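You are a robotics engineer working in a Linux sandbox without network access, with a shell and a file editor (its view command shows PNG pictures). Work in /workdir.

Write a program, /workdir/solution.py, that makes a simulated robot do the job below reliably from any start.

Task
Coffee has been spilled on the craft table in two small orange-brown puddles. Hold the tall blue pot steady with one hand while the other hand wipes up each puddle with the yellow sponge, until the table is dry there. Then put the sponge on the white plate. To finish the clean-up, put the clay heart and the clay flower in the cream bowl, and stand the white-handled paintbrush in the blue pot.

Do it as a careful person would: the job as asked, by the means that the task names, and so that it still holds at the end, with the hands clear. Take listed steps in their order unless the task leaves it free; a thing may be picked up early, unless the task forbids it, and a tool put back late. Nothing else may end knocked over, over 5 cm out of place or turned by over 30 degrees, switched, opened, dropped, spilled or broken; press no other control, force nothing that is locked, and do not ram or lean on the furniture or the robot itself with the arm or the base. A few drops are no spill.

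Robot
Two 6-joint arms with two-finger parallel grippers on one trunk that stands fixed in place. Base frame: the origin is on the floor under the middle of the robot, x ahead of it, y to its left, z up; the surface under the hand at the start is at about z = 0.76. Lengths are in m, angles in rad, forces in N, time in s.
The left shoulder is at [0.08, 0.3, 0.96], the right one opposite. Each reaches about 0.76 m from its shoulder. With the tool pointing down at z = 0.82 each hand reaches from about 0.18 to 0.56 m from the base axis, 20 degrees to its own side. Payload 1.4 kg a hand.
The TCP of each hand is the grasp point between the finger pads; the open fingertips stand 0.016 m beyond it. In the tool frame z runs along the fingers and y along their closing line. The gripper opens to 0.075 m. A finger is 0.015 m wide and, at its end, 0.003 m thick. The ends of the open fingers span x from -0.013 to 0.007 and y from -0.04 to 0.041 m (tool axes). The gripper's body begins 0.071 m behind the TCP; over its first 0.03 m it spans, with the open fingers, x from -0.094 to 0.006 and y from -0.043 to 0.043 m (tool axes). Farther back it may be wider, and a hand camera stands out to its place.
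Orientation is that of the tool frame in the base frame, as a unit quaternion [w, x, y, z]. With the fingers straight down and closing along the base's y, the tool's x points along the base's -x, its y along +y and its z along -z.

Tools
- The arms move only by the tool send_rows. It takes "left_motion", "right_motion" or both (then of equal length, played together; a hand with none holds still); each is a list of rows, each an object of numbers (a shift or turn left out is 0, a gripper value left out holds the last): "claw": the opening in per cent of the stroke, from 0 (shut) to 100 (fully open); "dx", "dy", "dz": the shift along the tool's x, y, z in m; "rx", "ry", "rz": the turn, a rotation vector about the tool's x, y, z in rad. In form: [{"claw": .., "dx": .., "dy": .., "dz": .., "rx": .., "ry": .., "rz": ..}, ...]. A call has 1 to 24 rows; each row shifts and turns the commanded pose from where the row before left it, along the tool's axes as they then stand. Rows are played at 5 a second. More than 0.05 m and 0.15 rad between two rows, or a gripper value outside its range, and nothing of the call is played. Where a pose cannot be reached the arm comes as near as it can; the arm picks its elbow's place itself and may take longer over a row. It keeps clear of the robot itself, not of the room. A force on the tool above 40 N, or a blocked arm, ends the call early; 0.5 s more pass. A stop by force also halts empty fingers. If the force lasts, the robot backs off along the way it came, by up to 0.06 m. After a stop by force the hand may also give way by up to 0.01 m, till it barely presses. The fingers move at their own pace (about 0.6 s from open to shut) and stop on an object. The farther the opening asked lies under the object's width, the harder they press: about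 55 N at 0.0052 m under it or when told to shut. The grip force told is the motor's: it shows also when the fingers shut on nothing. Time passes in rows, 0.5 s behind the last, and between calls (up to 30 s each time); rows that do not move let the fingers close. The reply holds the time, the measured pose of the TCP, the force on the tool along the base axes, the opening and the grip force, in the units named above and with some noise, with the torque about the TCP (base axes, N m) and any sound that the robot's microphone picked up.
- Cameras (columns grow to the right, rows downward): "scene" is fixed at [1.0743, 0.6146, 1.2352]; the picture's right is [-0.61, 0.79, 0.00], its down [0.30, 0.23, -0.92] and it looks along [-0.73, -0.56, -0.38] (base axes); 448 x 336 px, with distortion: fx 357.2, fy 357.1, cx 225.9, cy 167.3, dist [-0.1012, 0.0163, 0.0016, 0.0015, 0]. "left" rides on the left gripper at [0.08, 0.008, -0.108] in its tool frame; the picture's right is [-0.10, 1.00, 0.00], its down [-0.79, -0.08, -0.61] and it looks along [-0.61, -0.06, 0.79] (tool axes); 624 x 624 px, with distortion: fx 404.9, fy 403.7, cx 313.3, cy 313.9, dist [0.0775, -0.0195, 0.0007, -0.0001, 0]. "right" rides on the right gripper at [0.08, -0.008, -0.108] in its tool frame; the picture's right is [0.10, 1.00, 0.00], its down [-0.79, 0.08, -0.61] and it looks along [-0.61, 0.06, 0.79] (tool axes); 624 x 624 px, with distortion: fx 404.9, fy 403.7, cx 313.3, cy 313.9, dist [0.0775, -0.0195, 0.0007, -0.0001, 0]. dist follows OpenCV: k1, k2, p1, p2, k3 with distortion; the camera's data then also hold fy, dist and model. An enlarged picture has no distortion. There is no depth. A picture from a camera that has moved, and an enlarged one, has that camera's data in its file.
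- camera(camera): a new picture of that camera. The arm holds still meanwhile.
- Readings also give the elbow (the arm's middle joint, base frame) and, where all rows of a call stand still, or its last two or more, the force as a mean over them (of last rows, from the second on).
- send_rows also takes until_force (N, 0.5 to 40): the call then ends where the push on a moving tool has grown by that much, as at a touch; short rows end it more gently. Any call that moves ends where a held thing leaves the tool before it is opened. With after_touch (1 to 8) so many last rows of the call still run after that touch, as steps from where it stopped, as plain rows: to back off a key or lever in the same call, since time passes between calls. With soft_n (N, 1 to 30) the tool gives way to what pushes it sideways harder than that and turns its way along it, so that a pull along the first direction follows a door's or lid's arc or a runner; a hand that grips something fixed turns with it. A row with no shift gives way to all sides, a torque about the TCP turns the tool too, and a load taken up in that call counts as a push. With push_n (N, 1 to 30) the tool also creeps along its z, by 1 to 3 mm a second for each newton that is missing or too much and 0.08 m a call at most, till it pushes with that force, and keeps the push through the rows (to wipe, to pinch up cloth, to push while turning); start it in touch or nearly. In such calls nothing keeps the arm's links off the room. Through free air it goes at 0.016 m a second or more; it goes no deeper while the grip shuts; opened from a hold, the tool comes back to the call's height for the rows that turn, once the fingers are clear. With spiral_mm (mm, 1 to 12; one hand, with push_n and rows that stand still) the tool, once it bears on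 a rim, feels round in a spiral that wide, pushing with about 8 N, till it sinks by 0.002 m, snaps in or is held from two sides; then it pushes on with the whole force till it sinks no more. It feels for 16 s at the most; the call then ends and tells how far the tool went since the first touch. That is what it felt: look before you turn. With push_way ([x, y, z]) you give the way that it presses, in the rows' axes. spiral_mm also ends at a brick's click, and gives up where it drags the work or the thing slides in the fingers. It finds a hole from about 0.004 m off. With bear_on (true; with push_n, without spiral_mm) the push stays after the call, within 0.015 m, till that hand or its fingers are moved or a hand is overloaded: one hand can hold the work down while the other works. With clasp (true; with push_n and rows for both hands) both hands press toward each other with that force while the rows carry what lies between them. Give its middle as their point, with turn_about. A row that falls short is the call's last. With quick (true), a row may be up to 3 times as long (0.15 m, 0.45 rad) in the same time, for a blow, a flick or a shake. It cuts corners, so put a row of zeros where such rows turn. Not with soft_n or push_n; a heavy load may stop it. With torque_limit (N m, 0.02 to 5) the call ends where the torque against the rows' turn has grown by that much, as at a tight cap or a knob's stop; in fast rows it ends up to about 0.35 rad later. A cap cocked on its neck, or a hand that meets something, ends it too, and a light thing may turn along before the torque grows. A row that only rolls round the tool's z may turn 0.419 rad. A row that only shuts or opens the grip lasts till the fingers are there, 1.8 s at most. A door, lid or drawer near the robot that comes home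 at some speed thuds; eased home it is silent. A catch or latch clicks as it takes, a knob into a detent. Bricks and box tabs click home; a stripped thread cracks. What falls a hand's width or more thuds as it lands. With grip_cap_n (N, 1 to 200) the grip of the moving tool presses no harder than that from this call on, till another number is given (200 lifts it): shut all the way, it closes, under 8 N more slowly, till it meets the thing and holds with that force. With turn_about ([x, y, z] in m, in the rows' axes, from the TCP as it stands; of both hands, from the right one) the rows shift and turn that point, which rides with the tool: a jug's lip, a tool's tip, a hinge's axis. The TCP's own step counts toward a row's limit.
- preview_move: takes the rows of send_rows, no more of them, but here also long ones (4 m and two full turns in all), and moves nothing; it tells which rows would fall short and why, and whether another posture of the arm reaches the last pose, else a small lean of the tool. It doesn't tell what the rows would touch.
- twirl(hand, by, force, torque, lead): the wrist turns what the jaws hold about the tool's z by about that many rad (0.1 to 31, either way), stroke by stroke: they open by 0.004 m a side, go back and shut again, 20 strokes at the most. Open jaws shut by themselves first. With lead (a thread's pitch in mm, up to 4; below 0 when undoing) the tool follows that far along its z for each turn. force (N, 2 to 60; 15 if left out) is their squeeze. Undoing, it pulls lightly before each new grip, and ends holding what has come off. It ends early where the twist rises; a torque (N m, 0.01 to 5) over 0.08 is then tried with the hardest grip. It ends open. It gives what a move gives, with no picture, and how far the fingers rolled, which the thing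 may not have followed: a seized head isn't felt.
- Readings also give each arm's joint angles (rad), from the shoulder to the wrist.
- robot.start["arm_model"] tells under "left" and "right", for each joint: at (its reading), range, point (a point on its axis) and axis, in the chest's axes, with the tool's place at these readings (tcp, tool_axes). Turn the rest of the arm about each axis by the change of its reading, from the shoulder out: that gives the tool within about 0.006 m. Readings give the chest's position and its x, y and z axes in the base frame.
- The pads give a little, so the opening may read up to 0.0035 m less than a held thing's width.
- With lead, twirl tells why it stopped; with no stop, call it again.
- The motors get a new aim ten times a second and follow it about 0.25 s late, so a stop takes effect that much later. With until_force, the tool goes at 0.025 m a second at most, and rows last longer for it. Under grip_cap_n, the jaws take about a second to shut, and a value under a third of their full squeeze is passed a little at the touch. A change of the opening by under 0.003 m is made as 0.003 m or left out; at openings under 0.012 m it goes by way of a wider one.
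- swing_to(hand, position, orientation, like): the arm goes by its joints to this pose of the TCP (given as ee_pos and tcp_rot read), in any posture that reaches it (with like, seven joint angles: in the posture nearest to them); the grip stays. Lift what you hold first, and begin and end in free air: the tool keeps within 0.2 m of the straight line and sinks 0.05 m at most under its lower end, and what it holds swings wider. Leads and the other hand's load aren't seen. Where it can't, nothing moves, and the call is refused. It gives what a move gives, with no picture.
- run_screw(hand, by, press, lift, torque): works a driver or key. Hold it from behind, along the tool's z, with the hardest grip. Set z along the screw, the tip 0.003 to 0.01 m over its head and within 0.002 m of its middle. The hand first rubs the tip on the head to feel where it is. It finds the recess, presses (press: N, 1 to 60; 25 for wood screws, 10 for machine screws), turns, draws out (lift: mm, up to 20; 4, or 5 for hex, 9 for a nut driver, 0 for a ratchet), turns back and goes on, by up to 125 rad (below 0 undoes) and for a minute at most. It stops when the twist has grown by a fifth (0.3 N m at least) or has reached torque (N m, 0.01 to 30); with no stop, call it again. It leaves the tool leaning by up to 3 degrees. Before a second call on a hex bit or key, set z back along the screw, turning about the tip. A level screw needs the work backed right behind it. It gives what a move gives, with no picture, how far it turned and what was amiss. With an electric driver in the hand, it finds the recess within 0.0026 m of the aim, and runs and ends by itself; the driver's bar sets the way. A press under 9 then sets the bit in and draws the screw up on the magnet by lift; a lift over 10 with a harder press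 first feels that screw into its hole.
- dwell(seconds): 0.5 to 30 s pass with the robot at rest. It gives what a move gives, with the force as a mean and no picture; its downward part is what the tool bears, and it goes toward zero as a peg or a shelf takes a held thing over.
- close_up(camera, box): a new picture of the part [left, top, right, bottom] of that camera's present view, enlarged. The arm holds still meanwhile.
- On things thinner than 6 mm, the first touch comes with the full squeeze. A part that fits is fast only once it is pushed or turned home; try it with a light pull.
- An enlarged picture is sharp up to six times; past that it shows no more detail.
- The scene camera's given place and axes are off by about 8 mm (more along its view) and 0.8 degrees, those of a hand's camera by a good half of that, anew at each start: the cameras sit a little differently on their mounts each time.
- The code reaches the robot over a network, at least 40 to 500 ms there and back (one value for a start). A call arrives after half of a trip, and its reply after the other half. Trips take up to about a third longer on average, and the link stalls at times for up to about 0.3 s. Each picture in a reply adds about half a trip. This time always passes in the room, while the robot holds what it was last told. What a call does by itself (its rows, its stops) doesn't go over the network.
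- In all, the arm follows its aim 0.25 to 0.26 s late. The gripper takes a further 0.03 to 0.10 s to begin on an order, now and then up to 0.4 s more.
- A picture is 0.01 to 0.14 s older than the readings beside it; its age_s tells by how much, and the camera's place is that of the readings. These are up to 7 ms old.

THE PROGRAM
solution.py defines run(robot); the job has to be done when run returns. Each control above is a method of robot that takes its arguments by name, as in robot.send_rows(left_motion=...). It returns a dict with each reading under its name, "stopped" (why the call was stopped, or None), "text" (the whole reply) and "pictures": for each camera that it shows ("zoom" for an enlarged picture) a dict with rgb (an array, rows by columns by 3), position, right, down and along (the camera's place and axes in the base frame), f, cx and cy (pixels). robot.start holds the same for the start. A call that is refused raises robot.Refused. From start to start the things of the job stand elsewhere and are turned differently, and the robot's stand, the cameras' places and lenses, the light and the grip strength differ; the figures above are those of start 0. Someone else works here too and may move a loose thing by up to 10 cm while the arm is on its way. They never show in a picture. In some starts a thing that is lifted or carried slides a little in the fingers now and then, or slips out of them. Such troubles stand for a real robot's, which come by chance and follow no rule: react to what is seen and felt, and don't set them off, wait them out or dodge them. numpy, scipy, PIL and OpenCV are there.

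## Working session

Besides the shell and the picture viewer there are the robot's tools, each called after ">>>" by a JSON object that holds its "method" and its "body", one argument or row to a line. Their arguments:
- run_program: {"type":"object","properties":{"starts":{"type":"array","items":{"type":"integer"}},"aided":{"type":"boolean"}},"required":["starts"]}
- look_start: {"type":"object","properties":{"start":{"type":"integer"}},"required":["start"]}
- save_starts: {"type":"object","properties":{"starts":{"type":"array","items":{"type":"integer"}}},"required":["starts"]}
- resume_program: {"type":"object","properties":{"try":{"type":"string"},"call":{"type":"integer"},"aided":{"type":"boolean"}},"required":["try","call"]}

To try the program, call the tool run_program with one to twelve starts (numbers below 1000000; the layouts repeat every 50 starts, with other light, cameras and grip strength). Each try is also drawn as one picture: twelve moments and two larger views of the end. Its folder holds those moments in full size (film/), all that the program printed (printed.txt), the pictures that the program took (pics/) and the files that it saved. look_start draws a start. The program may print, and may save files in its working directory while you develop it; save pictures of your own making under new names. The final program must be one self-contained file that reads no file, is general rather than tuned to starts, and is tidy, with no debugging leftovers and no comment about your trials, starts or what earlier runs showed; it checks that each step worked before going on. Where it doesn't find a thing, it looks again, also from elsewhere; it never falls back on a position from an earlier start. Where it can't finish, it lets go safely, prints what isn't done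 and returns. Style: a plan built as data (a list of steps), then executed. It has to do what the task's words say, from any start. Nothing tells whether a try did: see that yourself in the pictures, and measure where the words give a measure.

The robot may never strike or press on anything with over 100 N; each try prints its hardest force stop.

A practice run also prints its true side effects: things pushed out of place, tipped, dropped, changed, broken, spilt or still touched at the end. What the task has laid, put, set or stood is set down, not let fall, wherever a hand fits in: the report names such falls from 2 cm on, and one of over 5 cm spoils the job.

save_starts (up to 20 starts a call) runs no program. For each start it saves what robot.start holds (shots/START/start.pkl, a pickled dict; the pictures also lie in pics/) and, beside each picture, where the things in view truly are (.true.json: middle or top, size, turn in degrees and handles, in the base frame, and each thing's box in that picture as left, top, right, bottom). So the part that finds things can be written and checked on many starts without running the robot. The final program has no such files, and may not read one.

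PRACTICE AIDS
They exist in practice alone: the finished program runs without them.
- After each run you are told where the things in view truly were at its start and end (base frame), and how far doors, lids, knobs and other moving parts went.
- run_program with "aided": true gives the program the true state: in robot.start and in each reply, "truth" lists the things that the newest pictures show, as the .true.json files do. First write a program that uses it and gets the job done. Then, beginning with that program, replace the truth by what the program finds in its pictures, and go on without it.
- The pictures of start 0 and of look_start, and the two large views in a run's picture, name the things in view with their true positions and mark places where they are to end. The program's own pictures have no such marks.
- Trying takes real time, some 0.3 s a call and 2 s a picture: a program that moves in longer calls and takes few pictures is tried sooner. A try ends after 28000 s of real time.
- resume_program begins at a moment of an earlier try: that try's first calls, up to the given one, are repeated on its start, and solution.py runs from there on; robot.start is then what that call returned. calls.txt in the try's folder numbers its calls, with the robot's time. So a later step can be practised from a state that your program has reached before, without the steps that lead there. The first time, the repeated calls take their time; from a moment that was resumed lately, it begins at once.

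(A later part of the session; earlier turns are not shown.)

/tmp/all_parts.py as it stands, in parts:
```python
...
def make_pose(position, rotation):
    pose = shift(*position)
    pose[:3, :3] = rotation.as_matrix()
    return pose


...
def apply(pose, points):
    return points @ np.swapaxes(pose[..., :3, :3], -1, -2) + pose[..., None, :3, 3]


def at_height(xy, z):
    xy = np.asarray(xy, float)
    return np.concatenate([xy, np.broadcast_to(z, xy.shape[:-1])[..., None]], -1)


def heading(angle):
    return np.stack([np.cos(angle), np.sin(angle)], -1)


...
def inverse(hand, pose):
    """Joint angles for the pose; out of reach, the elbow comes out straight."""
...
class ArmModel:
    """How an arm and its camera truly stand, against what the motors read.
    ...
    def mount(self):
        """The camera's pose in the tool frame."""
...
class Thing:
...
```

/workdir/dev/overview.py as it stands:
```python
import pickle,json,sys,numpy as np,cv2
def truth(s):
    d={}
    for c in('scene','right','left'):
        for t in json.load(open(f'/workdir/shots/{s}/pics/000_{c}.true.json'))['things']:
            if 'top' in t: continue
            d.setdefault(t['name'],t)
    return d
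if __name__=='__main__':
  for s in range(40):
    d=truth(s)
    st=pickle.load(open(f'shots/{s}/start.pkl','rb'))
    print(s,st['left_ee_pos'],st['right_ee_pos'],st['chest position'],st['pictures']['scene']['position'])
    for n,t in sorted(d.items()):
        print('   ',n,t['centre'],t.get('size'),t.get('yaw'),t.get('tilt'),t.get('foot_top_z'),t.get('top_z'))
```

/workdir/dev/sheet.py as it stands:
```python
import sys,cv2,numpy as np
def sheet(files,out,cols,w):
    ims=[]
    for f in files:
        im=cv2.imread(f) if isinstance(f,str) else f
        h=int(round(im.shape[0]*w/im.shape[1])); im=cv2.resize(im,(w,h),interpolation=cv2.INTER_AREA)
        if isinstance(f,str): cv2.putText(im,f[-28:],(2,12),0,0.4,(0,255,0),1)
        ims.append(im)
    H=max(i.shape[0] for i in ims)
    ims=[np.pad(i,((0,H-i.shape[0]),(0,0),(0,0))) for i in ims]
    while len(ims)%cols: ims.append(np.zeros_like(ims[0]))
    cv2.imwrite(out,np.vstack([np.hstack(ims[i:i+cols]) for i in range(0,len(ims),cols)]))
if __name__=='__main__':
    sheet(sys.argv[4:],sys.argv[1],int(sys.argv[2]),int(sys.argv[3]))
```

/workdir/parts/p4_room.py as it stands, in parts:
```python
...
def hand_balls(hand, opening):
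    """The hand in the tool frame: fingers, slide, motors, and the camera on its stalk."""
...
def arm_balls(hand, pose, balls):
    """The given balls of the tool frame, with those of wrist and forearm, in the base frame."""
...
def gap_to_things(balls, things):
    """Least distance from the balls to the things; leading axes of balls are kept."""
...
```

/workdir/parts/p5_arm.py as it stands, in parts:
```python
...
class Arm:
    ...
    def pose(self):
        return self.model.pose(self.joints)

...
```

```bash
cd /workdir && cat parts/p1_kin.py parts/p2_view.py
```

```text
"""Clean up the craft table: wipe the coffee, then put away sponge, clay pieces and brush.

The program first calibrates both arms from overlapping pictures of the table.  All
later poses are 4 x 4 matrices in that corrected base frame.  The job is the list PLAN
at the end of the file; each step looks, acts, and checks its own result.
"""
from dataclasses import dataclass, field, replace
from itertools import combinations, product

import cv2
import numpy as np
from scipy.optimize import least_squares
from scipy.spatial.transform import Rotation

# --------------------------------------------------------------------------- poses

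TABLE = 0.76
SIDE = {"left": 1, "right": -1}
DEG = np.pi / 180


def turn(axis, angle):
    """Rotation about the axis 'x', 'y' or 'z'; an array of angles gives an array of poses."""
    angle = np.asarray(angle, float)
    i, j = {"x": (1, 2), "y": (2, 0), "z": (0, 1)}[axis]
    pose = np.tile(np.eye(4), angle.shape + (1, 1))
    pose[..., i, i] = pose[..., j, j] = np.cos(angle)
    pose[..., j, i] = np.sin(angle)
    pose[..., i, j] = -np.sin(angle)
    return pose


def shift(x=0.0, y=0.0, z=0.0):
    way = np.stack(np.broadcast_arrays(x, y, z), -1)
    pose = np.tile(np.eye(4), way.shape[:-1] + (1, 1))
    pose[..., :3, 3] = way
    return pose


def make_pose(position, rotation):
    pose = shift(*position)
    pose[:3, :3] = rotation.as_matrix()
    return pose


def twist_pose(twist):
    return make_pose(twist[:3], Rotation.from_rotvec(twist[3:]))


def twist_between(a, b):
    """Shift and rotation vector that lead from pose a to pose b, in a's axes."""
    step = np.linalg.inv(a) @ b
    return np.r_[step[:3, 3], Rotation.from_matrix(step[:3, :3]).as_rotvec()]


def apply(pose, points):
    return points @ np.swapaxes(pose[..., :3, :3], -1, -2) + pose[..., None, :3, 3]


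def at_height(xy, z):
    xy = np.asarray(xy, float)
    return np.concatenate([xy, np.broadcast_to(z, xy.shape[:-1])[..., None]], -1)


def heading(angle):
    return np.stack([np.cos(angle), np.sin(angle)], -1)


def norm(vectors):
    return np.linalg.norm(vectors, axis=-1)


def wrap(angle, period=2 * np.pi):
    return (angle + period / 2) % period - period / 2


def tool_pose(position, yaw, tilt, bank=0.0, roll=0.0):
    """Fingers down and then swung forward by tilt, where forward is the heading yaw."""
    place = shift(*np.moveaxis(np.asarray(position, float), -1, 0))
    return place @ turn("z", yaw) @ turn("x", bank) @ turn("y", np.pi - tilt) @ turn("z", roll)


# ---------------------------------------------------------------------- kinematics
# Joint angles are kept with the right arm's signs for both arms.

SHOULDER = {hand: np.array([0.06, 0.3 * side, 0.96]) for hand, side in SIDE.items()}
SHOULDER_OUT, UPPER_ARM, FOREARM, WRIST_LINK = 0.02, 0.264, (0.245, 0.06), 0.074
WRIST_TO_TOOL = turn("y", np.pi / 2) @ shift(0.044, 0, 0.1663)
JOINT_LOW = np.array([-1.5, -1.536, 0.035, -1.536, 0.035, -2.059])
JOINT_HIGH = np.array([1.5, 2.059, 3.054, 1.536, 3.106, 2.059])
STRAIGHT_ELBOW = np.arctan2(FOREARM[1], FOREARM[0])


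def link_frames(hand, q):
    """Frames at the elbow, the wrist's pitch joint, the wrist's centre and the tool."""
    q = np.moveaxis(q, -1, 0)
    elbow = (shift(*SHOULDER[hand]) @ turn("z", q[0]) @ shift(SHOULDER_OUT)
             @ turn("y", q[1]) @ shift(z=UPPER_ARM))
    pitch = elbow @ turn("y", q[2] - np.pi / 2) @ shift(FOREARM[0], 0, FOREARM[1])
    wrist = pitch @ turn("y", q[3]) @ shift(WRIST_LINK)
    tool = wrist @ turn("z", np.pi / 2 - q[4]) @ turn("x", q[5]) @ WRIST_TO_TOOL
    return elbow, pitch, wrist, tool


def forward(hand, q):
    return link_frames(hand, q)[-1]


def inverse(hand, pose):
    """Joint angles for the pose; out of reach, the elbow comes out straight."""
    wrist = pose @ np.linalg.inv(WRIST_TO_TOOL)
    x, y, z = np.moveaxis(wrist[..., :3, 3] - SHOULDER[hand], -1, 0)
    base = np.arctan2(y, x)
    m = turn("z", -base) @ wrist
    pitch = np.arctan2(-m[..., 2, 0], m[..., 0, 0])
    out = np.hypot(x, y) - SHOULDER_OUT - WRIST_LINK * np.cos(pitch)
    up = z + WRIST_LINK * np.sin(pitch)
    fore = np.hypot(*FOREARM)
    cos = np.clip((out**2 + up**2 - UPPER_ARM**2 - fore**2) / (2 * UPPER_ARM * fore), -1, 1)
    bend = np.arccos(cos)
    shoulder = np.arctan2(out, up) - np.arctan2(fore * np.sin(bend), UPPER_ARM + fore * cos)
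    elbow = bend + STRAIGHT_ELBOW
    return np.stack([base, shoulder, elbow, pitch - shoulder - elbow + np.pi / 2,
                     np.arccos(np.clip(m[..., 1, 0], -1, 1)),
                     np.arctan2(-m[..., 1, 2], m[..., 1, 1])], -1)


def joint_room(q):
    """Angle left to the nearest joint limit, or to a nearly straight elbow."""
    room = np.minimum(q - JOINT_LOW, JOINT_HIGH - q).min(-1)
    return np.minimum(room, q[..., 2] - STRAIGHT_ELBOW - 0.4)


class ArmModel:
    """How an arm and its camera truly stand, against what the motors read.

    The values are six joint offsets, four sags under the arm's weight, the camera's
    shift and turn on its mount, and a shift of the whole arm.
    """
    EXPECTED = np.r_[np.zeros(6), 0.019, 0.012, 0.008, 0.01, np.zeros(9)]
    SPREAD = np.r_[[0.003] * 3, [0.05] * 3, 0.005, 0.005, 0.002, 0.003,
                   [0.006] * 3, [0.007] * 3, [0.03] * 3]

    def __init__(self, hand, values=EXPECTED):
        self.hand, self.values = hand, values.copy()

    def joint_error(self, q):
        fore = q[..., 1] + q[..., 2] - np.pi / 2
        wrist = np.cos(fore + q[..., 3]) * np.sin(q[..., 4])
        elbow = 0.25 * np.cos(fore - STRAIGHT_ELBOW) + 0.085 * wrist
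        loads = np.stack([0.4 * np.sin(q[..., 1]) + elbow, elbow, wrist,
                          np.cos(q[..., 4]) * np.sin(fore + q[..., 3])], -1)
        error = np.zeros_like(q) + self.values[:6]
        error[..., 1:5] += loads * self.values[6:10]
        return error

    def pose(self, q):
        """The true tool pose at these readings."""
        return shift(*self.values[16:]) @ forward(self.hand, q + self.joint_error(q))

    def joints(self, pose):
        """The readings at which the tool truly has this pose."""
        q = inverse(self.hand, shift(*-self.values[16:]) @ pose)
        return q - self.joint_error(q)

    def mount(self):
        """The camera's pose in the tool frame."""
        side = SIDE[self.hand]
        axes = [[-0.0974 * side, 0.9952, 0.0], [-0.7873, -0.077 * side, -0.6117],
                [-0.6088, -0.0596 * side, 0.7911]]
        return make_pose(self.values[10:13] + [0.08, 0.0078 * side, -0.108],
                         Rotation.from_rotvec(self.values[13:16]) * Rotation.from_matrix(axes).inv())


# ------------------------------------------------------------------------ pictures

def blur(image, sigma):
    return cv2.GaussianBlur(np.asarray(image, np.float32), (0, 0), sigma)


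def grow(mask, pixels):
    """The mask widened by so many pixels, or narrowed if the number is negative."""
    disc = cv2.getStructuringElement(cv2.MORPH_ELLIPSE, (2 * abs(pixels) + 1,) * 2)
    return (cv2.dilate if pixels > 0 else cv2.erode)(mask.astype(np.uint8), disc) > 0


class Grid:
    """A patch of the table seen from above: rows run along x, columns along y."""

    def __init__(self, low, high, step):
        self.low, self.step = np.asarray(low, float), step
        self.xy = np.stack(np.meshgrid(*(np.arange(a, b, step) for a, b in zip(low, high)),
                                       indexing="ij"), -1)
        self.shape = self.xy.shape[:2]


class View:
    """A picture, the true pose of its camera, and the pixels that the hand leaves free."""

    def __init__(self, picture, hand=None):
        self.rgb, self.hand = np.ascontiguousarray(picture["rgb"]), hand
        self.focal = np.array([picture["f"], picture.get("fy", picture["f"])])
        self.centre = np.array([picture["cx"], picture["cy"]])
        self.dist = np.array(picture.get("dist", np.zeros(5)), float)
        axes = Rotation.from_matrix([picture["right"], picture["down"], picture["along"]]).inv()
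        self.pose = make_pose(picture["position"], axes)
        self.free = np.ones(self.rgb.shape[:2], np.uint8)
        if hand:
            self.joints = inverse(hand, self.pose @ np.linalg.inv(ArmModel(hand).mount()))

    def project(self, points):
        """Pixels of base-frame points; those far outside the lens's field go far off the picture."""
        x, y, z = np.moveaxis((points - self.pose[:3, 3]) @ self.pose[:3, :3], -1, 0)
        x, y = x / np.maximum(z, 1e-3), y / np.maximum(z, 1e-3)
        k1, k2, p1, p2, _ = self.dist
        r = np.minimum(x * x + y * y, 1.5)
        gain = 1 + k1 * r + k2 * r * r + np.clip(2 * (p1 * y + p2 * x), -0.01, 0.01)
        return np.stack([x * gain + p2 * r, y * gain + p1 * r], -1) * self.focal + self.centre

    def rays(self, pixels):
        """Directions in the camera's own axes."""
        lens = np.array([[self.focal[0], 0, self.centre[0]], [0, self.focal[1], self.centre[1]], [0, 0, 1]])
        flat = cv2.undistortPoints(np.array(pixels, float).reshape(-1, 1, 2), lens, self.dist)
        return at_height(flat[:, 0], 1.0)

    def footprint(self, points):
        """Length of a level surface at these points that one pixel covers."""
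        way = self.pose[:3, 3] - points
        return (way**2).sum(-1) / np.maximum(way[..., 2], 1e-4) / self.focal[0]

    def from_above(self, image, grid, z):
        """The image laid on the level plane z, and where that is really seen."""
        points = at_height(grid.xy, z)
        pixels = self.project(points).astype(np.float32)
        seen = cv2.remap(self.free, pixels, None, cv2.INTER_NEAREST) > 0
        steep = self.pose[2, 3] - z > 0.3 * norm(grid.xy - self.pose[:2, 3])
        flat = cv2.remap(image, pixels, None, cv2.INTER_LINEAR, borderMode=cv2.BORDER_REPLICATE)
        return flat, seen & steep & (self.footprint(points) < 0.003)


def meet_level(poses, rays, z):
    """Where rays, given in the axes of their cameras' poses, meet the level plane z."""
    way = (poses[..., :3, :3] @ rays[..., None])[..., 0]
    return poses[..., :2, 3] + way[..., :2] * ((z - poses[..., 2, 3]) / way[..., 2])[..., None]


# --------------------------------------------------------------------- calibration

OPEN_TIPS = np.array([[0.0053, -0.0385, 0.016], [0.0053, 0.0385, 0.016]])


def gripper_mask(views):
    """Pixels that stay dark and grey in all these views of one hand at one opening."""
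    images = np.array([blur(view.rgb, 1) for view in views])
    dark = ((images.max(-1) < 125) & (np.ptp(images, axis=-1) < 36)).all(0)
    _, labels = cv2.connectedComponents(grow(grow(dark, -1), 1).astype(np.uint8))
    low = labels[len(labels) * 2 // 3:]
    return np.isin(labels, 1 + np.flatnonzero(np.bincount(low.ravel())[1:] > 2000))


def fingertip_rays(view, mask):
    """Camera rays to the two open fingertips: the highest points of the gripper's mask."""
    mask = mask.copy()
    tips = []
    for _ in range(2):
        row = mask.any(1).argmax()
        first = mask[row].argmax()
        near = np.flatnonzero(mask[row:row + 2].any(0) & (abs(np.arange(mask.shape[1]) - first) < 12))
        tips.append([near.mean() if len(near) else 0, row - 0.5])
        mask[:, max(first - 110, 0):first + 110] = False
    return view.rays(sorted(tips))


def table_features(view):
    """Marks on the table in a view: their places, descriptors and camera rays."""
    grid = Grid((0.28, -0.75), (0.86, 0.75), 0.001)
    flat, seen = view.from_above(view.rgb, grid, TABLE)

    def smooth(image, sigma):
        return blur(image * seen, sigma) / (blur(seen, sigma) + 1e-4)

    light = np.log(flat[..., 1:].mean(-1) + 10)
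    detail = smooth(light, 1.2) - smooth(light, 6)
    detail *= seen / np.sqrt(smooth(detail**2, 10) + 1e-4)
    grey = np.clip(128 + 45 * detail, 0, 255).astype(np.uint8)
    sift = cv2.SIFT_create(2500, contrastThreshold=0.02, edgeThreshold=15)
    spots = sorted({(*k.pt, max(k.size, 4)) for k in sift.detect(grey, grow(seen, -7).astype(np.uint8))})
    if len(spots) < 20:
        return None
    spots, descriptors = sift.compute(grey, [cv2.KeyPoint(*spot, 0) for spot in spots])
    xy = grid.low + np.array([spot.pt[::-1] for spot in spots]) * grid.step
    return xy, descriptors, (at_height(xy, TABLE) - view.pose[:3, 3]) @ view.pose[:3, :3]


def match_views(views):
    """Marks seen in two views: both views' numbers and both rays."""
    features = [table_features(view) for view in views]
    matches = []
    for i, j in combinations([k for k, found in enumerate(features) if found], 2):
        (xy_a, desc_a, rays_a), (xy_b, desc_b, rays_b) = features[i], features[j]
        near = (norm(xy_a[:, None] - xy_b) < 0.09).astype(np.uint8)
        pairs = np.array([(m[0].queryIdx, m[0].trainIdx)
                          for m in cv2.BFMatcher().knnMatch(desc_a, desc_b, 2, mask=near)
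                          if len(m) == 2 and m[0].distance < min(250, 0.72 * m[1].distance)])
        if len(pairs) < 15:
            continue
        _, agree = cv2.findHomography(xy_a[pairs[:, 0]], xy_b[pairs[:, 1]], cv2.RANSAC, 0.003)
        if agree is not None and agree.sum() >= 15:
            pairs = pairs[agree.ravel() > 0]
            matches += [(i, j, rays_a[a], rays_b[b]) for a, b in pairs[::1 + len(pairs) // 120]]
    return [np.array(column) for column in zip(*matches)]


def fit_arms(views, matches, tips):
    """Arm models under which all views agree on the table, and the typical miss that is left."""
    first, second, rays_a, rays_b = matches
    size = len(ArmModel.SPREAD)
    joints = np.array([view.joints for view in views])
    is_left = np.array([view.hand == "left" for view in views])[:, None, None]

    def models(x):
        return {hand: ArmModel(hand, ArmModel.EXPECTED + ArmModel.SPREAD * x[k * size:(k + 1) * size])
                for k, hand in enumerate(SIDE)}

    def misses(x):
        poses = np.where(is_left, *(model.pose(joints) @ model.mount() for model in models(x).values()))
        apart = meet_level(poses[first], rays_a, TABLE) - meet_level(poses[second], rays_b, TABLE)
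        height = (poses[first, 2, 3] + poses[second, 2, 3]) / 2 - TABLE
        return apart * (0.3 / height)[:, None]

    def residuals(x, weight):
        parts = [x, (misses(x) * weight).ravel()]
        for hand, model in models(x).items():
            q = np.mean([view.joints for view in views if view.hand == hand], 0)
            parts.append((model.pose(q) - forward(hand, q))[:3, 3] / 0.005)
            if hand in tips:
                seen = meet_level(model.mount(), tips[hand], OPEN_TIPS[:, 2])
                parts.append((seen - OPEN_TIPS[:, :2]).ravel() / 0.0004)
        return np.concatenate(parts)

    x = np.zeros(2 * size)
    for scale in (0.1, 0.005, 0.002, 0.0015):
        weight = 1 / np.hypot(1, norm(misses(x)) / scale)[:, None] / 0.006
        x = least_squares(residuals, x, args=(weight,), max_nfev=6).x
    return models(x), np.median(norm(misses(x)))
```

```bash
cd /workdir && cat parts/p3_find.py parts/p4_room.py parts/p5_arm.py
```

```text
# -------------------------------------------------------------------------- things

def draw_outline(discs=(), polygon=None):
    """Evenly spaced points round a union of discs (x, y, r) and a polygon, all given in mm."""
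    canvas = np.zeros((1000, 1000), np.uint8)
    for x, y, r in discs:
        cv2.circle(canvas, (round(500 + 4 * x), round(500 + 4 * y)), round(4 * r), 1, -1)
    if polygon:
        cv2.fillPoly(canvas, [np.round(500 + 4 * np.array(polygon)).astype(np.int32)], 1)
    contour = cv2.findContours(canvas, cv2.RETR_EXTERNAL, cv2.CHAIN_APPROX_NONE)[0][0][:, 0]
    return (contour[::max(len(contour) // 100, 6)] - 500) / 4000


@dataclass(frozen=True, eq=False)
class Shape:
    """What a thing looks like from above, and the room that it takes."""
    outline: np.ndarray     # its most telling level edge
    level: float            # height of that edge over the table
    colour: str             # colour map that is high inside the edge
    period: float           # turn after which it looks the same; 0 if it is round
    solids: tuple           # upright cylinders (x, y, radius, height) that cover it


PETALS = ((-26.3, -10.7, 10.3), (-22.3, 17, 12.2), (3.1, 27, 12.6),
          (24.1, 1.2, 12.1), (15.6, -28.9, 9.4), (-12.8, -28.5, 11.1))
DOME = (-2, -5, 23)
BRUSH_HALF = 0.093          # the bristles are at the brush's +x end
SHAPES = {
    "pot": Shape(draw_outline([(0, 0, 34)]), 0.094, "blue", 0, ((0, 0, 0.036, 0.095),)),
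    "bowl": Shape(draw_outline([(0, 0, 74)]), 0.067, "cream", 0, ((0, 0, 0.075, 0.068),)),
    "plate": Shape(draw_outline([(0, 0, 99.5)]), 0.019, "white", 0, ((0, 0, 0.1, 0.02),)),
    "sponge": Shape(draw_outline(polygon=[(-44.5, -30), (44.5, -30), (44.5, 30), (-44.5, 30)]),
                    0.031, "green", np.pi,
                    tuple((x, y, 0.018, 0.032) for x in (-0.03, 0, 0.03) for y in (-0.014, 0.014))),
    "flower": Shape(draw_outline(PETALS + (DOME,)), 0.013, "pale", 2 * np.pi,
                    ((0, 0, 0.04, 0.014), (-0.002, -0.005, 0.022, 0.035))),
    "heart": Shape(draw_outline([(-14.3, 11.2, 14.2), (14.3, 11.2, 14.2)],
                                [(0, -26), (24, 0.8), (0, 11), (-24, 0.8)]),
                   0.012, "pale", 2 * np.pi, ((0, 0.003, 0.03, 0.012),)),
    "brush": Shape(draw_outline(polygon=[(-93, -2), (93, -3.5), (93, 3.5), (-93, 2)]),
                   0.004, "pale", 2 * np.pi,
                   tuple((x, 0, 0.006, 0.007) for x in np.linspace(-0.09, 0.09, 15))),
}


@dataclass(eq=False)
class Thing:
    name: str
    xy: np.ndarray
    yaw: float
    score: float = 1.0

    @property
    def pose(self):
        return shift(*self.xy, TABLE) @ turn("z", self.yaw)

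    @property
    def solids(self):
        solids = np.array(SHAPES[self.name].solids, float)
        solids[:, :2] = apply(self.pose, at_height(solids[:, :2], 0.0))[:, :2]
        return solids

    def hull(self):
        ring = heading(np.linspace(0, 2 * np.pi, 16, endpoint=False))
        return np.vstack([at_height((x, y) + r * ring, TABLE + z)
                          for x, y, r, height in self.solids for z in (0, height)])


# ------------------------------------------------------------------ finding things

WORK_AREA = ((0.22, -0.7), (0.8, 0.68))


def ramp(value, low, high):
    return np.clip((value - low) / (high - low), 0, 1)


def colour_maps(rgb, seen):
    """How much each pixel has each colour, from 0 to 1, judged against the wood in the picture."""
    red, green, blue = np.moveaxis(np.log(rgb + 6), -1, 0)
    warm, cool = red - green, blue - green
    wood = seen & (warm > 0) & (warm < 0.4) & (cool < -0.25) & (cool > -0.8) & (green > 4.6)
    wood_warm, wood_cool = np.median([warm[wood], cool[wood]], 1) if wood.sum() > 200 else (0.22, -0.45)
    light = ramp(green, 4.2, 4.6) * ramp(warm, -0.12, -0.04)
    return {"blue": ramp(blue - red, 0.05, 0.3) * ramp(green, 5.2, 4.8),
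            "green": ramp(-np.maximum(warm, cool), 0.1, 0.3),
            "white": ramp(cool / wood_cool, 0.5, 0.3) * ramp(green, 4.7, 5.1),
            "pale": ramp(cool / wood_cool, 0.85, 0.55) * light,
            "cream": ramp(cool / wood_cool, 1.15, 0.85) * light,
            "red": ramp(warm - wood_warm, 0.1, 0.3),
            "wood": wood * ramp(cool / wood_cool, 0.6, 0.8)}


def edge_field(rgb):
    """Strength and direction of edges as complex numbers, with the angle doubled."""
    light = np.log(rgb + 20)
    slope = cv2.Sobel(light, -1, 0, 1, scale=1 / 8) + 1j * cv2.Sobel(light, -1, 1, 0, scale=1 / 8)
    tensor = (slope**2).mean(-1)
    return tensor / (abs(tensor) + 0.025**2)


def top_views(views, grid, z, hiders=()):
    """For each view: the plane z from above, where it is seen, and how much the view counts there."""
    points = at_height(grid.xy, z)
    for view in views:
        open_to_view = np.ones_like(view.free)
        for thing in hiders:
            pixels = np.clip(view.project(thing.hull()), -5000, 5000).astype(np.int32)
            cv2.fillConvexPoly(open_to_view, cv2.convexHull(pixels), 0)
        footprint = view.footprint(points)
        smooth = blur(view.rgb, np.clip(0.4 * grid.step / footprint.min(), 0.5, 4))
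        flat, seen = view.from_above(np.dstack([smooth, open_to_view]), grid, z)
        seen = grow(seen & (flat[..., 3] > 0.5), -1)
        if seen.any():
            yield np.ascontiguousarray(flat[..., :3]), seen, seen / (footprint**2 + 0.0007**2)


def evidence(name, views, grid, hiders):
    """Layers over the grid, averaged over the views: two of edges, the thing's colour, red, and 'seen'."""
    shape = SHAPES[name]
    total = np.zeros(grid.shape + (5,), np.float32)
    for flat, seen, weight in top_views(views, grid, TABLE + shape.level, hiders):
        colours, edges = colour_maps(flat, seen), edge_field(blur(flat, 0.0007 / grid.step))
        colour = colours[shape.colour].astype(np.float32)
        if name == "brush":                     # keep only what is thin
            disc = cv2.getStructuringElement(cv2.MORPH_ELLIPSE, (round(0.018 / grid.step) | 1,) * 2)
            colour = cv2.morphologyEx(colour, cv2.MORPH_TOPHAT, disc)
        total += np.dstack([edges.real, edges.imag, colour, colours["red"], seen]) * weight[..., None]
    return total / np.maximum(total[..., 4:], 1e-6)


def probes(name, yaw):
    """Points about a thing's middle, and the weight of each evidence layer at each of them."""
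    def group(points, *weights):
        return points, np.stack(np.broadcast_arrays(*weights, points[:, 0])[:-1], -1) / len(points)

    def stretch(start, end, y=0.0):
        return np.linspace((start, y), (end, y), round((end - start) / 0.002))

    if name == "brush":
        groups = [group(stretch(-0.092, 0.074), 0, 0, 0.8, 0), group(stretch(0.078, 0.091), 0, 0, -0.1, 0.25),
                  group(stretch(-0.108, -0.095), 0, 0, -0.1, -0.1),
                  *(group(stretch(-0.09, 0.09, y), 0, 0, -0.2, 0) for y in (-0.007, 0.007))]
    else:
        outline = SHAPES[name].outline
        along = np.roll(outline, -1, 0) - np.roll(outline, 1, 0)
        across = 2 * (np.arctan2(along[:, 1], along[:, 0]) + yaw) + np.pi
        groups = [group(outline, 0.7 * np.cos(across), 0.7 * np.sin(across), 0, 0),
                  group(np.vstack([outline[::2] * k for k in (0.3, 0.6, 0.85)]), 0, 0, 0.45, 0),
                  group(outline[::2] * (1 + 0.016 / norm(outline[::2]))[:, None], 0, 0, -0.25, 0)]
    points, weights = (np.vstack(part) for part in zip(*groups))
    return points @ turn("z", yaw)[:2, :2].T, weights


def search(name, views, grid, hiders, others):
    """The best place and turn for a thing on a coarse grid, off the other things."""
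    layers = evidence(name, views, grid, hiders)
    reach = norm(probes(name, 0.0)[0]).max()
    half = int(reach / grid.step) + 2
    vacant = np.ones(grid.shape, bool)
    for x, y, radius, _ in (solid for thing in others for solid in thing.solids):
        vacant &= norm(grid.xy - (x, y)) > radius + 0.004
    best = Thing(name, grid.low, 0.0, -1.0)
    for yaw in np.arange(0, SHAPES[name].period or 1e-3, 2.5 * grid.step / reach):
        points, weights = probes(name, yaw)
        kernel = np.zeros((2 * half + 1, 2 * half + 1, 4), np.float32)
        np.add.at(kernel, tuple(np.round(points / grid.step + half).astype(int).T), weights)
        score = vacant * sum(cv2.filter2D(layers[..., k], -1, kernel[..., k], borderType=cv2.BORDER_CONSTANT)
                             for k in np.flatnonzero(weights.any(0)))
        cell = np.unravel_index(score.argmax(), score.shape)
        if score[cell] > best.score:
            best = Thing(name, grid.xy[cell], yaw, score[cell])
    return best


def refine(thing, views, hiders):
    """The thing fitted finely about where it was found; also the share of it that is in view."""
    shape = SHAPES[thing.name]
    size = norm(shape.outline).max()
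    grid = Grid(thing.xy - size - 0.04, thing.xy + size + 0.04, 0.001)
    layers = blur(evidence(thing.name, views, grid, hiders), 0.8)
    moves = np.array(list(product(range(-3, 4), repeat=2)))
    for step in (0.0012, 0.0004):
        options = []
        for yaw in thing.yaw + np.arange(-3, 4) * step / size if shape.period else [0.0]:
            points, weights = probes(thing.name, yaw)
            cells = ((thing.xy + step * moves[:, None] + points - grid.low) / grid.step).astype(np.float32)
            values = cv2.remap(layers, cells[..., 1], cells[..., 0], cv2.INTER_LINEAR)
            score = (values[..., :4] * weights).sum((1, 2))
            k = score.argmax()
            options.append((Thing(thing.name, thing.xy + step * moves[k], yaw, score[k]), values[k, :, 4].mean()))
        thing, in_view = max(options, key=lambda option: option[0].score)
    return thing, in_view


def find(name, views, others, area=WORK_AREA):
    """The best match for a thing in the views, and the share of it that they show."""
    hiders = [thing for thing in others if SHAPES[thing.name].level > SHAPES[name].level + 0.015]
    return refine(search(name, views, Grid(*area, 0.002), hiders, others), views, hiders)


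def coffee_map(views, grid, things):
    """Where the table looks like coffee, where like wood, and where it is seen at all."""
    total = np.zeros(grid.shape + (3,), np.float32)
    for flat, seen, weight in top_views(views, grid, TABLE, things):
        colours = colour_maps(flat, seen)
        total += np.dstack([colours["red"], colours["wood"], seen]) * weight[..., None]
    return np.moveaxis(total / np.maximum(total[..., 2:], 1e-6) > 0.6, -1, 0)


def find_puddles(views, things):
    """The points of each coffee-coloured patch that has bare wood round it, largest first."""
    grid = Grid(*WORK_AREA, 0.002)
    coffee, wood, seen = coffee_map(views, grid, things)
    count, labels = cv2.connectedComponents(grow(grow(coffee, -2), 2).astype(np.uint8))
    puddles = []
    for patch in (labels == k for k in range(1, count)):
        round_it = grow(patch, 7) & ~grow(patch, 2) & seen
        if 0.0005 < patch.sum() * grid.step**2 < 0.012 and wood[round_it].sum() > 0.7 * round_it.sum():
            puddles.append(grid.xy[patch])
    return sorted(puddles, key=len, reverse=True)


# ----------------------------------------------------------------------- clearance
# The robot and what it holds are balls (x, y, z, radius); things are upright cylinders.

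FULL_OPENING = 0.075
FINGER_SLICES = ((0.0143, -0.008, 0.0034), (0.005, -0.015, 0.005), (-0.005, -0.024, 0.007),
                 (-0.017, -0.035, 0.011), (-0.03, -0.05, 0.016), (-0.044, -0.072, 0.022),
                 (-0.058, -0.094, 0.025))                        # z, far edge in x, thickness
HOLLOWS = {"pot": ((0, 0.004), (0.029, 0.004), (0.031, 0.095)),    # inner walls as (radius, height)
           "bowl": ((0, 0.011), (0.03, 0.011), (0.051, 0.024), (0.064, 0.044), (0.071, 0.068)),
           "plate": ((0, 0.009), (0.06, 0.009), (0.1, 0.02))}


def hand_balls(hand, opening):
    """The hand in the tool frame: fingers, slide, motors, and the camera on its stalk."""
    balls = [(x, side * (opening + thick) / 2, z, thick / 2)
             for side in (-1, 1) for z, edge, thick in FINGER_SLICES
             for x in np.linspace(edge + thick / 2, 0.0065 - thick / 2, 2 + int(-edge / 0.02))]
    balls += [(x, y, -0.08, 0.014) for x in np.linspace(-0.082, -0.006, 4) for y in (-0.032, 0, 0.032)]
    balls += [(-0.044, 0, z, 0.032) for z in (-0.11, -0.145, -0.18)]
    balls += [(x, 0.005 * SIDE[hand], -0.12, 0.008) for x in (0, 0.02, 0.04, 0.06)]
    return np.array(balls + [(0.086, 0.008 * SIDE[hand], -0.116, 0.019)])


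def place_balls(pose, balls):
    centres = apply(pose, balls[:, :3])
    return at_height(centres, balls[:, 3])


def arm_balls(hand, pose, balls):
    """The given balls of the tool frame, with those of wrist and forearm, in the base frame."""
    elbow, pitch, wrist, _ = link_frames(hand, inverse(hand, pose))
    return np.concatenate([place_balls(pose, balls),
                           place_balls(wrist, np.array([[0, 0, 0.06, 0.044]])),
                           place_balls(pitch, np.array([[0, 0, 0, 0.048]])),
                           place_balls(elbow, np.array([[x, 0, 0.06, 0.04] for x in (0.06, 0.12, 0.18)]))], -2)


def gap_to_things(balls, things):
    """Least distance from the balls to the things; leading axes of balls are kept."""
    gap = np.full(balls.shape[:-2], 1.0)
    up = balls[..., 2] - TABLE
    for thing in things:
        for x, y, radius, height in thing.solids:
            out = np.hypot(balls[..., 0] - x, balls[..., 1] - y)
            beside, above = out - radius, up - height
            away = np.where((beside > 0) & (above > 0), np.hypot(beside, above), np.maximum(beside, above))
            wall = np.array(HOLLOWS.get(thing.name, ()))
            if len(wall):
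                runs = np.diff(wall, axis=0) / norm(np.diff(wall, axis=0))[:, None]
                within = [(up - z) * dr - (out - r) * dz for (r, z), (dr, dz) in zip(wall, runs)]
                away = np.maximum(away, np.min(within, 0))
            gap = np.minimum(gap, (away - balls[..., 3]).min(-1))
    return gap


def gap_to_table(balls):
    return (balls[..., 2] - balls[..., 3]).min(-1) - TABLE


def gap_to_balls(balls, others):
    return np.min([(norm(balls[..., :3] - ball[:3]) - balls[..., 3]).min(-1) - ball[3] for ball in others], 0)


def line(start, end, step=0.015):
    """Poses from just after start to end, on a straight line and turning evenly."""
    twist = twist_between(start, end)
    count = max(1, int(np.ceil(max(norm(twist[:3]), 0.15 * norm(twist[3:])) / step)))
    return np.array([start @ twist_pose(twist * k / count) for k in range(1, count + 1)])


def joint_line(start, end, step):
    count = max(1, int(np.ceil(norm((end - start) * (2, 2, 1.5, 1, 1, 1)) / step)))
    return np.linspace(start, end, count + 1)[1:]


# ---------------------------------------------------------------------------- arms

class Trouble(Exception):
    """A step did not go as planned."""


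class Arm:
    """One arm, moved and read in the corrected base frame."""
    LAG = np.array([0.015, 0.03, 0.03, 0.03, 0.02, 0.02])      # most that free joints trail their aim

    def __init__(self, robot, hand):
        self.robot, self.hand, self.model = robot, hand, ArmModel(hand)
        self.read(robot.start)
        self.aim = self.joints

    def read(self, reply):
        w, x, y, z = reply[f"{self.hand}_tcp_rot"]
        self.joints = inverse(self.hand, make_pose(reply[f"{self.hand}_ee_pos"], Rotation.from_quat([x, y, z, w])))
        self.opening = reply[f"{self.hand}_grip_width"]
        self.force = np.array(reply[f"{self.hand}_wrist_force"])

    @property
    def pose(self):
        return self.model.pose(self.joints)

    def send(self, rows, **options):
        reply = self.robot.send_rows(**{f"{self.hand}_motion": rows}, **options)
        self.read(reply)
        return reply

    def drive(self, path, **options):
        """Play a path of joint readings; returns why it was stopped, or None."""
        while len(path):
            part, path = path[:24], path[24:]
            poses = forward(self.hand, np.array([self.aim, *part]))
            rows = [dict(zip(("dx", "dy", "dz", "rx", "ry", "rz"), twist_between(a, b).tolist()))
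                    for a, b in zip(poses, poses[1:])]
            reply = self.send(rows, **options)
            if reply["stopped"] or "out of reach" in reply["text"]:
                self.aim = self.joints
                return reply["stopped"] or "out of reach"
            self.aim = part[-1]
        return None

    def follow(self, poses, **options):
        stopped = self.drive(self.model.joints(np.array(poses)), **options)
        if stopped:
            raise Trouble(f"the {self.hand} arm was stopped: {stopped}")

    def settle(self, pose, tolerance=0.0012):
        """Push the aim on until the soft joints have really brought the tool to the pose."""
        for _ in range(3):
            miss = twist_between(self.pose, pose)
            if norm(miss[:3]) < tolerance:
                return
            target = self.model.joints(pose)
            self.drive([np.clip(self.aim + target - self.joints, target - self.LAG, target + self.LAG)] * 2)

    def grip(self, opening, force=200):
        self.send([{"claw": float(np.clip(100 * opening / FULL_OPENING, 0, 100))}, {"dx": 0}], grip_cap_n=force)

    def locate(self, view, load=()):
        """Give a view its true pose, and mask what the hand and its load hide in it."""
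        tool = self.model.pose(view.joints)
        view.pose = tool @ self.model.mount()
        parts = [np.array(list(product((-0.094, 0.008), (-0.07, 0.07), (-0.062, -0.09))))]
        parts += [np.array([(x, side * y, z) for z, edge, thick in FINGER_SLICES + ((0.016, -0.008, 0.003),)
                            for x in (edge, 0.0065) for y in (self.opening / 2, self.opening / 2 + thick)])
                  for side in (-1, 1)]
        hidden = np.zeros_like(view.free)
        for part in parts + list(load):
            pixels = np.clip(view.project(apply(tool, part)), -9000, 9000).astype(np.int32)
            cv2.fillConvexPoly(hidden, cv2.convexHull(pixels), 1)
        view.free = (~grow(hidden, round(0.008 * view.focal[0]))).astype(np.uint8)
        return view

    def picture(self):
        return View(self.robot.camera(camera=self.hand)["pictures"][self.hand], self.hand)
```

```bash
cd /workdir && cat dev/lib.py dev/rec.py dev/mk.sh dev/t_cal.py dev/t_find.py dev/e5.py
```

```text
import glob,sys,pickle,json,time,os
sys.path.insert(0,'/workdir/dev')
_src=''.join(open(f).read() for f in sorted(glob.glob('/workdir/parts/p*.py')))
open(f'/tmp/all_parts.py','w').write(_src)
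exec(compile(_src,'/tmp/all_parts.py','exec'))
np.set_printoptions(precision=4,suppress=True,linewidth=190)
from overview import truth
from sheet import sheet
def load_views(run):
    views,M,tips=pickle.load(open(run+'/m.pkl','rb')); mod={h:ArmModel(h,v) for h,v in pickle.load(open(run+'/cal.pkl','rb')).items()}
    for v in views: v.pose=mod[v.hand].pose(v.joints)@mod[v.hand].mount()
    return views,mod


# ---- dev wrapper
import pickle as _pickle, time as _time
class _Rec:
    def __init__(s, r):
        s._r=r; s.start=r.start; s.Refused=r.Refused; s.log=[('start',{},r.start)]; s.truth={}; s._t(r.start); s.n=0
    def _t(s, rep):
        for t in rep.get('truth') or []:
            if isinstance(t,dict) and 'centre' in t: s.truth[t['name']]=t
    def __getattr__(s, name):
        def call(**kw):
            rep=getattr(s._r,name)(**kw); s.log.append((name,kw,rep)); s._t(rep); s.n+=1
            if name=='send_rows':
                h='left' if 'left_motion' in kw else 'right'
                ex=[(k,v) for k,v in rep.items() if not k.startswith(('left_','right_','chest','truth','pictures','text','time','stopped')) and 'allow' not in k]
                print(f"  #{s.n} {rep['time']} {h[0]} n={len(kw[h+'_motion'])}",rep[h+'_ee_pos'],'F',rep[h+'_wrist_force'],'w',rep[h+'_grip_width'],rep[h+'_finger_force'],{k:v for k,v in kw.items() if 'motion' not in k} or '',rep['stopped'] or '',ex or '')
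            return rep
        return call
_run=run
def run(robot):
    np.set_printoptions(precision=4,suppress=True,linewidth=190)
    r=_Rec(robot)
    try: _run(r)
    finally:
        _pickle.dump(r.log,open('log.pkl','wb')); print('cpu',_time.process_time())
# usage: mk.sh experiment start
cd /workdir; (cat parts/p[1-5]*.py; python3 -c "
import pickle;print('CAL=',{h:v.tolist() for h,v in pickle.load(open('runs/008_start$2/cal.pkl','rb')).items()})"; cat dev/$1.py dev/rec.py) > solution.py
from lib import *
T=[]
for run in sorted(glob.glob('runs/008_*')):
    if not os.path.exists(run+'/m.pkl'):
        t0=time.time()
        L=pickle.load(open(run+'/log.pkl','rb')); views=[];tips={}
        for h in SIDE:
            V=[(View(r['pictures'][h],h),r[h+'_grip_width']) for t,r,c in L if h in r['pictures']]
            for op in(0,1):
                g=[v for v,w in V if (w>.04)==op]; m=gripper_mask(g)
                for v in g: v.free=(~grow(m,6)).astype(np.uint8); v.free[520:]=0; v.width=.075*op
                views+=g
                if op: tips[h]=fingertip_rays(g[0],m)
        M=match_views(views); pickle.dump((views,M,tips),open(run+'/m.pkl','wb')); print('t',time.time()-t0)
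    views,M,tips=pickle.load(open(run+'/m.pkl','rb'))
    for tp in({},tips):
        mod,res=fit_arms(views,M[:4],tp)
        for h in SIDE:
            v=mod[h].values; e=(meet_level(mod[h].mount(),tips[h],.016)-OPEN_TIPS[:,:2]).ravel()*1e3
            if not tp: T.append(e)
            elif h=='right': print(run[9:],h[0],len(M[0]),round(res*1e3,2),np.round(v[:6]/DEG,1),np.round(v[6:10],3),np.round(v[10:13]*1e3,1),np.round(v[13:16]/DEG,1),np.round(v[16:]*1e3,1),np.round(T[-2+(h=='right')],1))
    pickle.dump({h:m.values for h,m in mod.items()},open(run+'/cal.pkl','wb'))
print(np.mean(T[::2],0),np.mean(T[1::2],0),np.std(T,0))
from lib import *
NAMES=dict(pot='brush pot',bowl='cereal bowl',plate='side plate',sponge='sponge',flower='clay flower',heart='clay heart',brush='flat paintbrush')
def tyaw(t):
    if 'corners' in t:
        c=np.array(t['corners'])[:,:2]; e=max((c[1]-c[0],c[2]-c[1]),key=norm); return np.arctan2(e[1],e[0])
    return t['yaw']*DEG
if __name__=='__main__':
  for run in sorted(glob.glob('runs/008_*')):
    s=int(run.split('start')[1]); views,mod=load_views(run); T=truth(s); found=[]; t0=time.time(); out=f'{s:2d}'
    for n in SHAPES:
        th,iv=find(n,views,found); found.append(th); t=T[NAMES[n]]; e=(th.xy-t['centre'][:2])*1e3
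        out+=f' |{n[:3]} {th.score:.2f} {e[0]:3.0f} {e[1]:3.0f}'+(f' {wrap(th.yaw-tyaw(t),SHAPES[n].period)/DEG:3.0f}d' if SHAPES[n].period else '')
    P=find_puddles(views,found); pickle.dump(P,open(run+'/puddles.pkl','wb'))
    print(out,[(len(p)*4//100,*np.round(p.mean(0),2).tolist()) for p in P],round(time.time()-t0))
SURVEY=[ # x, |y|, z, azimuth-relative roll, tilt, claw
 (.34,.26,1.02,0,3,100),(.46,.36,1.0,-75,20,0),(.44,.17,1.0,-40,18,0),(.53,.24,.95,0,25,0),(.46,.2,1.0,85,20,0),(.38,.4,.98,20,5,100)]
def spose(h,s):
    x,y,z,roll,tilt,c=s; k=SIDE[h]; p=np.array([x,y*k,z]); az=np.degrees(np.arctan2(p[1]-.3*k,x-.06))
    return p,ori(az,tilt,-roll*k)
def run(robot):
    d=Dev(robot)
    try:
        d.joint('left',*spose('left',SURVEY[0]))
        for h in('right','left'):
            for s in SURVEY:
                d.joint(h,*spose(h,s),claw=s[-1]); d.cam(h)
    finally: d.save()
```

```bash
cd /workdir && python3 dev/sheet.py /tmp/a.png 3 480 runs/009_start0/pics/003_right.png runs/009_start0/pics/011_zoom.png runs/009_start0/pics/013_zoom.png runs/009_start0/pics/016_right.png runs/009_start0/pics/000_scene.png runs/009_start0/pics/046_zoom.png; ls runs/009_start0/film; python3 -c "
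import sys; sys.path.insert(0,'dev')
from overview import truth
for k,v in truth(0).items(): print(k,{a:b for a,b in v.items() if a in('centre','size','yaw')})"
```

```text
00_0s.png
01_16s.png
02_35s.png
03_46s.png
04_52s.png
05_76s.png
06_81s.png
07_107s.png
08_114s.png
09_127s.png
10_134s.png
11_144s.png
brush pot {'centre': [0.402, -0.208, 0.808], 'size': [0.072, 0.07, 0.095], 'yaw': 84.0}
sponge {'centre': [0.461, 0.083, 0.776]}
side plate {'centre': [0.417, 0.313, 0.77], 'size': [0.2, 0.197, 0.02], 'yaw': 26.0}
clay heart {'centre': [0.59, -0.275, 0.766], 'size': [0.057, 0.053, 0.012], 'yaw': 180.0}
cereal bowl {'centre': [0.439, -0.463, 0.794], 'size': [0.15, 0.148, 0.068], 'yaw': -68.0}
clay flower {'centre': [0.556, -0.115, 0.777], 'size': [0.073, 0.082, 0.035], 'yaw': -118.0}
flat paintbrush {'centre': [0.397, -0.325, 0.764], 'size': [0.186, 0.007, 0.007], 'yaw': 177.0}
```

View /tmp/a.png

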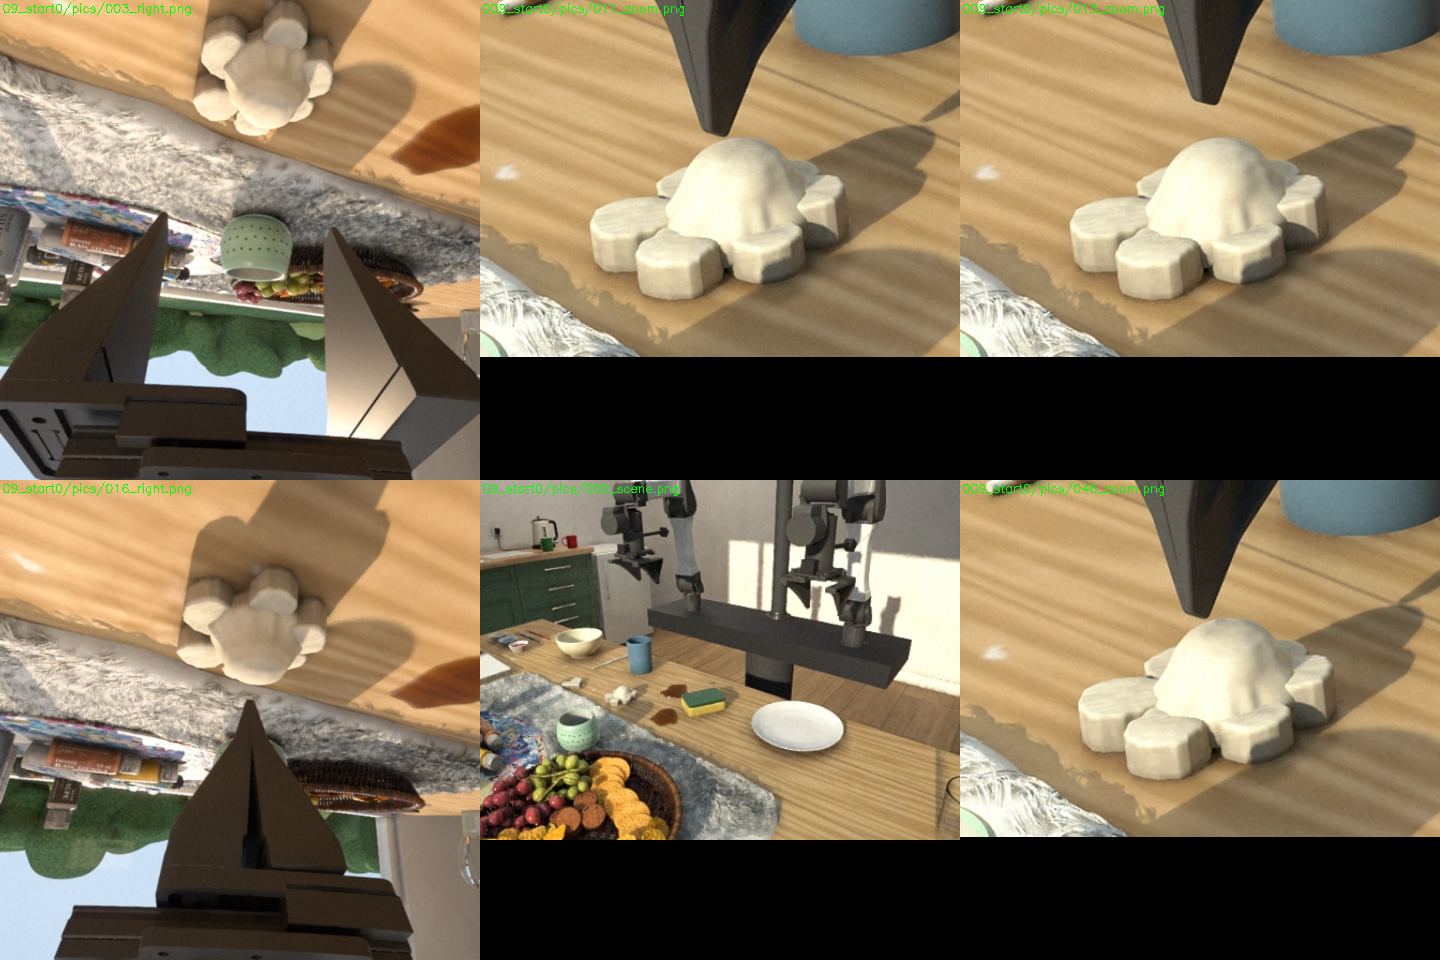

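```bash
cd /workdir && cat > /tmp/t.py <<'E'
import sys; sys.path.insert(0,'dev')
from lib import *
L=pickle.load(open('runs/009_start0/log.pkl','rb'))
m=ArmModel('right',pickle.load(open('runs/008_start0/cal.pkl','rb'))['right'])
r=L[7][2]; w,x,y,z=r['right_tcp_rot']
q=inverse('right',make_pose(r['right_ee_pos'],Rotation.from_quat([x,y,z,w]))); P=m.pose(q)
pot=Thing('pot',np.array([.402,-.208]),0)
B=arm_balls('right',P,hand_balls('right',.075))
g=gap_to_things(B[:,None],[pot]); k=np.argsort(g)[:4]; print(k,len(B),g[k],B[k])
ring=at_height(pot.xy+.036*heading(np.linspace(0,2*np.pi,24,endpoint=False)),.855)
print(apply(np.linalg.inv(P),ring))
print(m.mount())
E
python3 /tmp/t.py
```

```text
[69 68 67 66] 75 [-0.011   0.0247  0.0431  0.0621] [[ 0.422  -0.1702  0.8592  0.019 ]
 [ 0.439  -0.1605  0.877   0.008 ]
 [ 0.4545 -0.1546  0.8882  0.008 ]
 [ 0.47   -0.1487  0.8994  0.008 ]]
[[ 0.087  -0.049  -0.1114]
 [ 0.0853 -0.0399 -0.1102]
 [ 0.0855 -0.0305 -0.1104]
 [ 0.0877 -0.0215 -0.112 ]
 [ 0.0918 -0.0135 -0.1148]
 [ 0.0975 -0.0071 -0.1187]
 [ 0.1044 -0.0027 -0.1233]
 [ 0.1119 -0.0005 -0.1285]
 [ 0.1197 -0.0008 -0.1337]
 [ 0.1272 -0.0036 -0.1387]
 [ 0.1338 -0.0085 -0.1432]
 [ 0.1392 -0.0154 -0.1467]
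 [ 0.1429 -0.0237 -0.1492]
 [ 0.1447 -0.0328 -0.1503]
 [ 0.1444 -0.0422 -0.1501]
 [ 0.1422 -0.0512 -0.1485]
 [ 0.1381 -0.0592 -0.1457]
 [ 0.1324 -0.0656 -0.1419]
 [ 0.1255 -0.0701 -0.1372]
 [ 0.118  -0.0722 -0.1321]
 [ 0.1102 -0.0719 -0.1268]
 [ 0.1027 -0.0691 -0.1218]
 [ 0.0961 -0.0642 -0.1174]
 [ 0.0907 -0.0573 -0.1138]]
[[ 0.0992 -0.7883 -0.6073  0.0852]
 [ 0.9951  0.0807  0.0578 -0.0115]
 [ 0.0034 -0.61    0.7924 -0.104 ]
 [ 0.      0.      0.      1.    ]]
```

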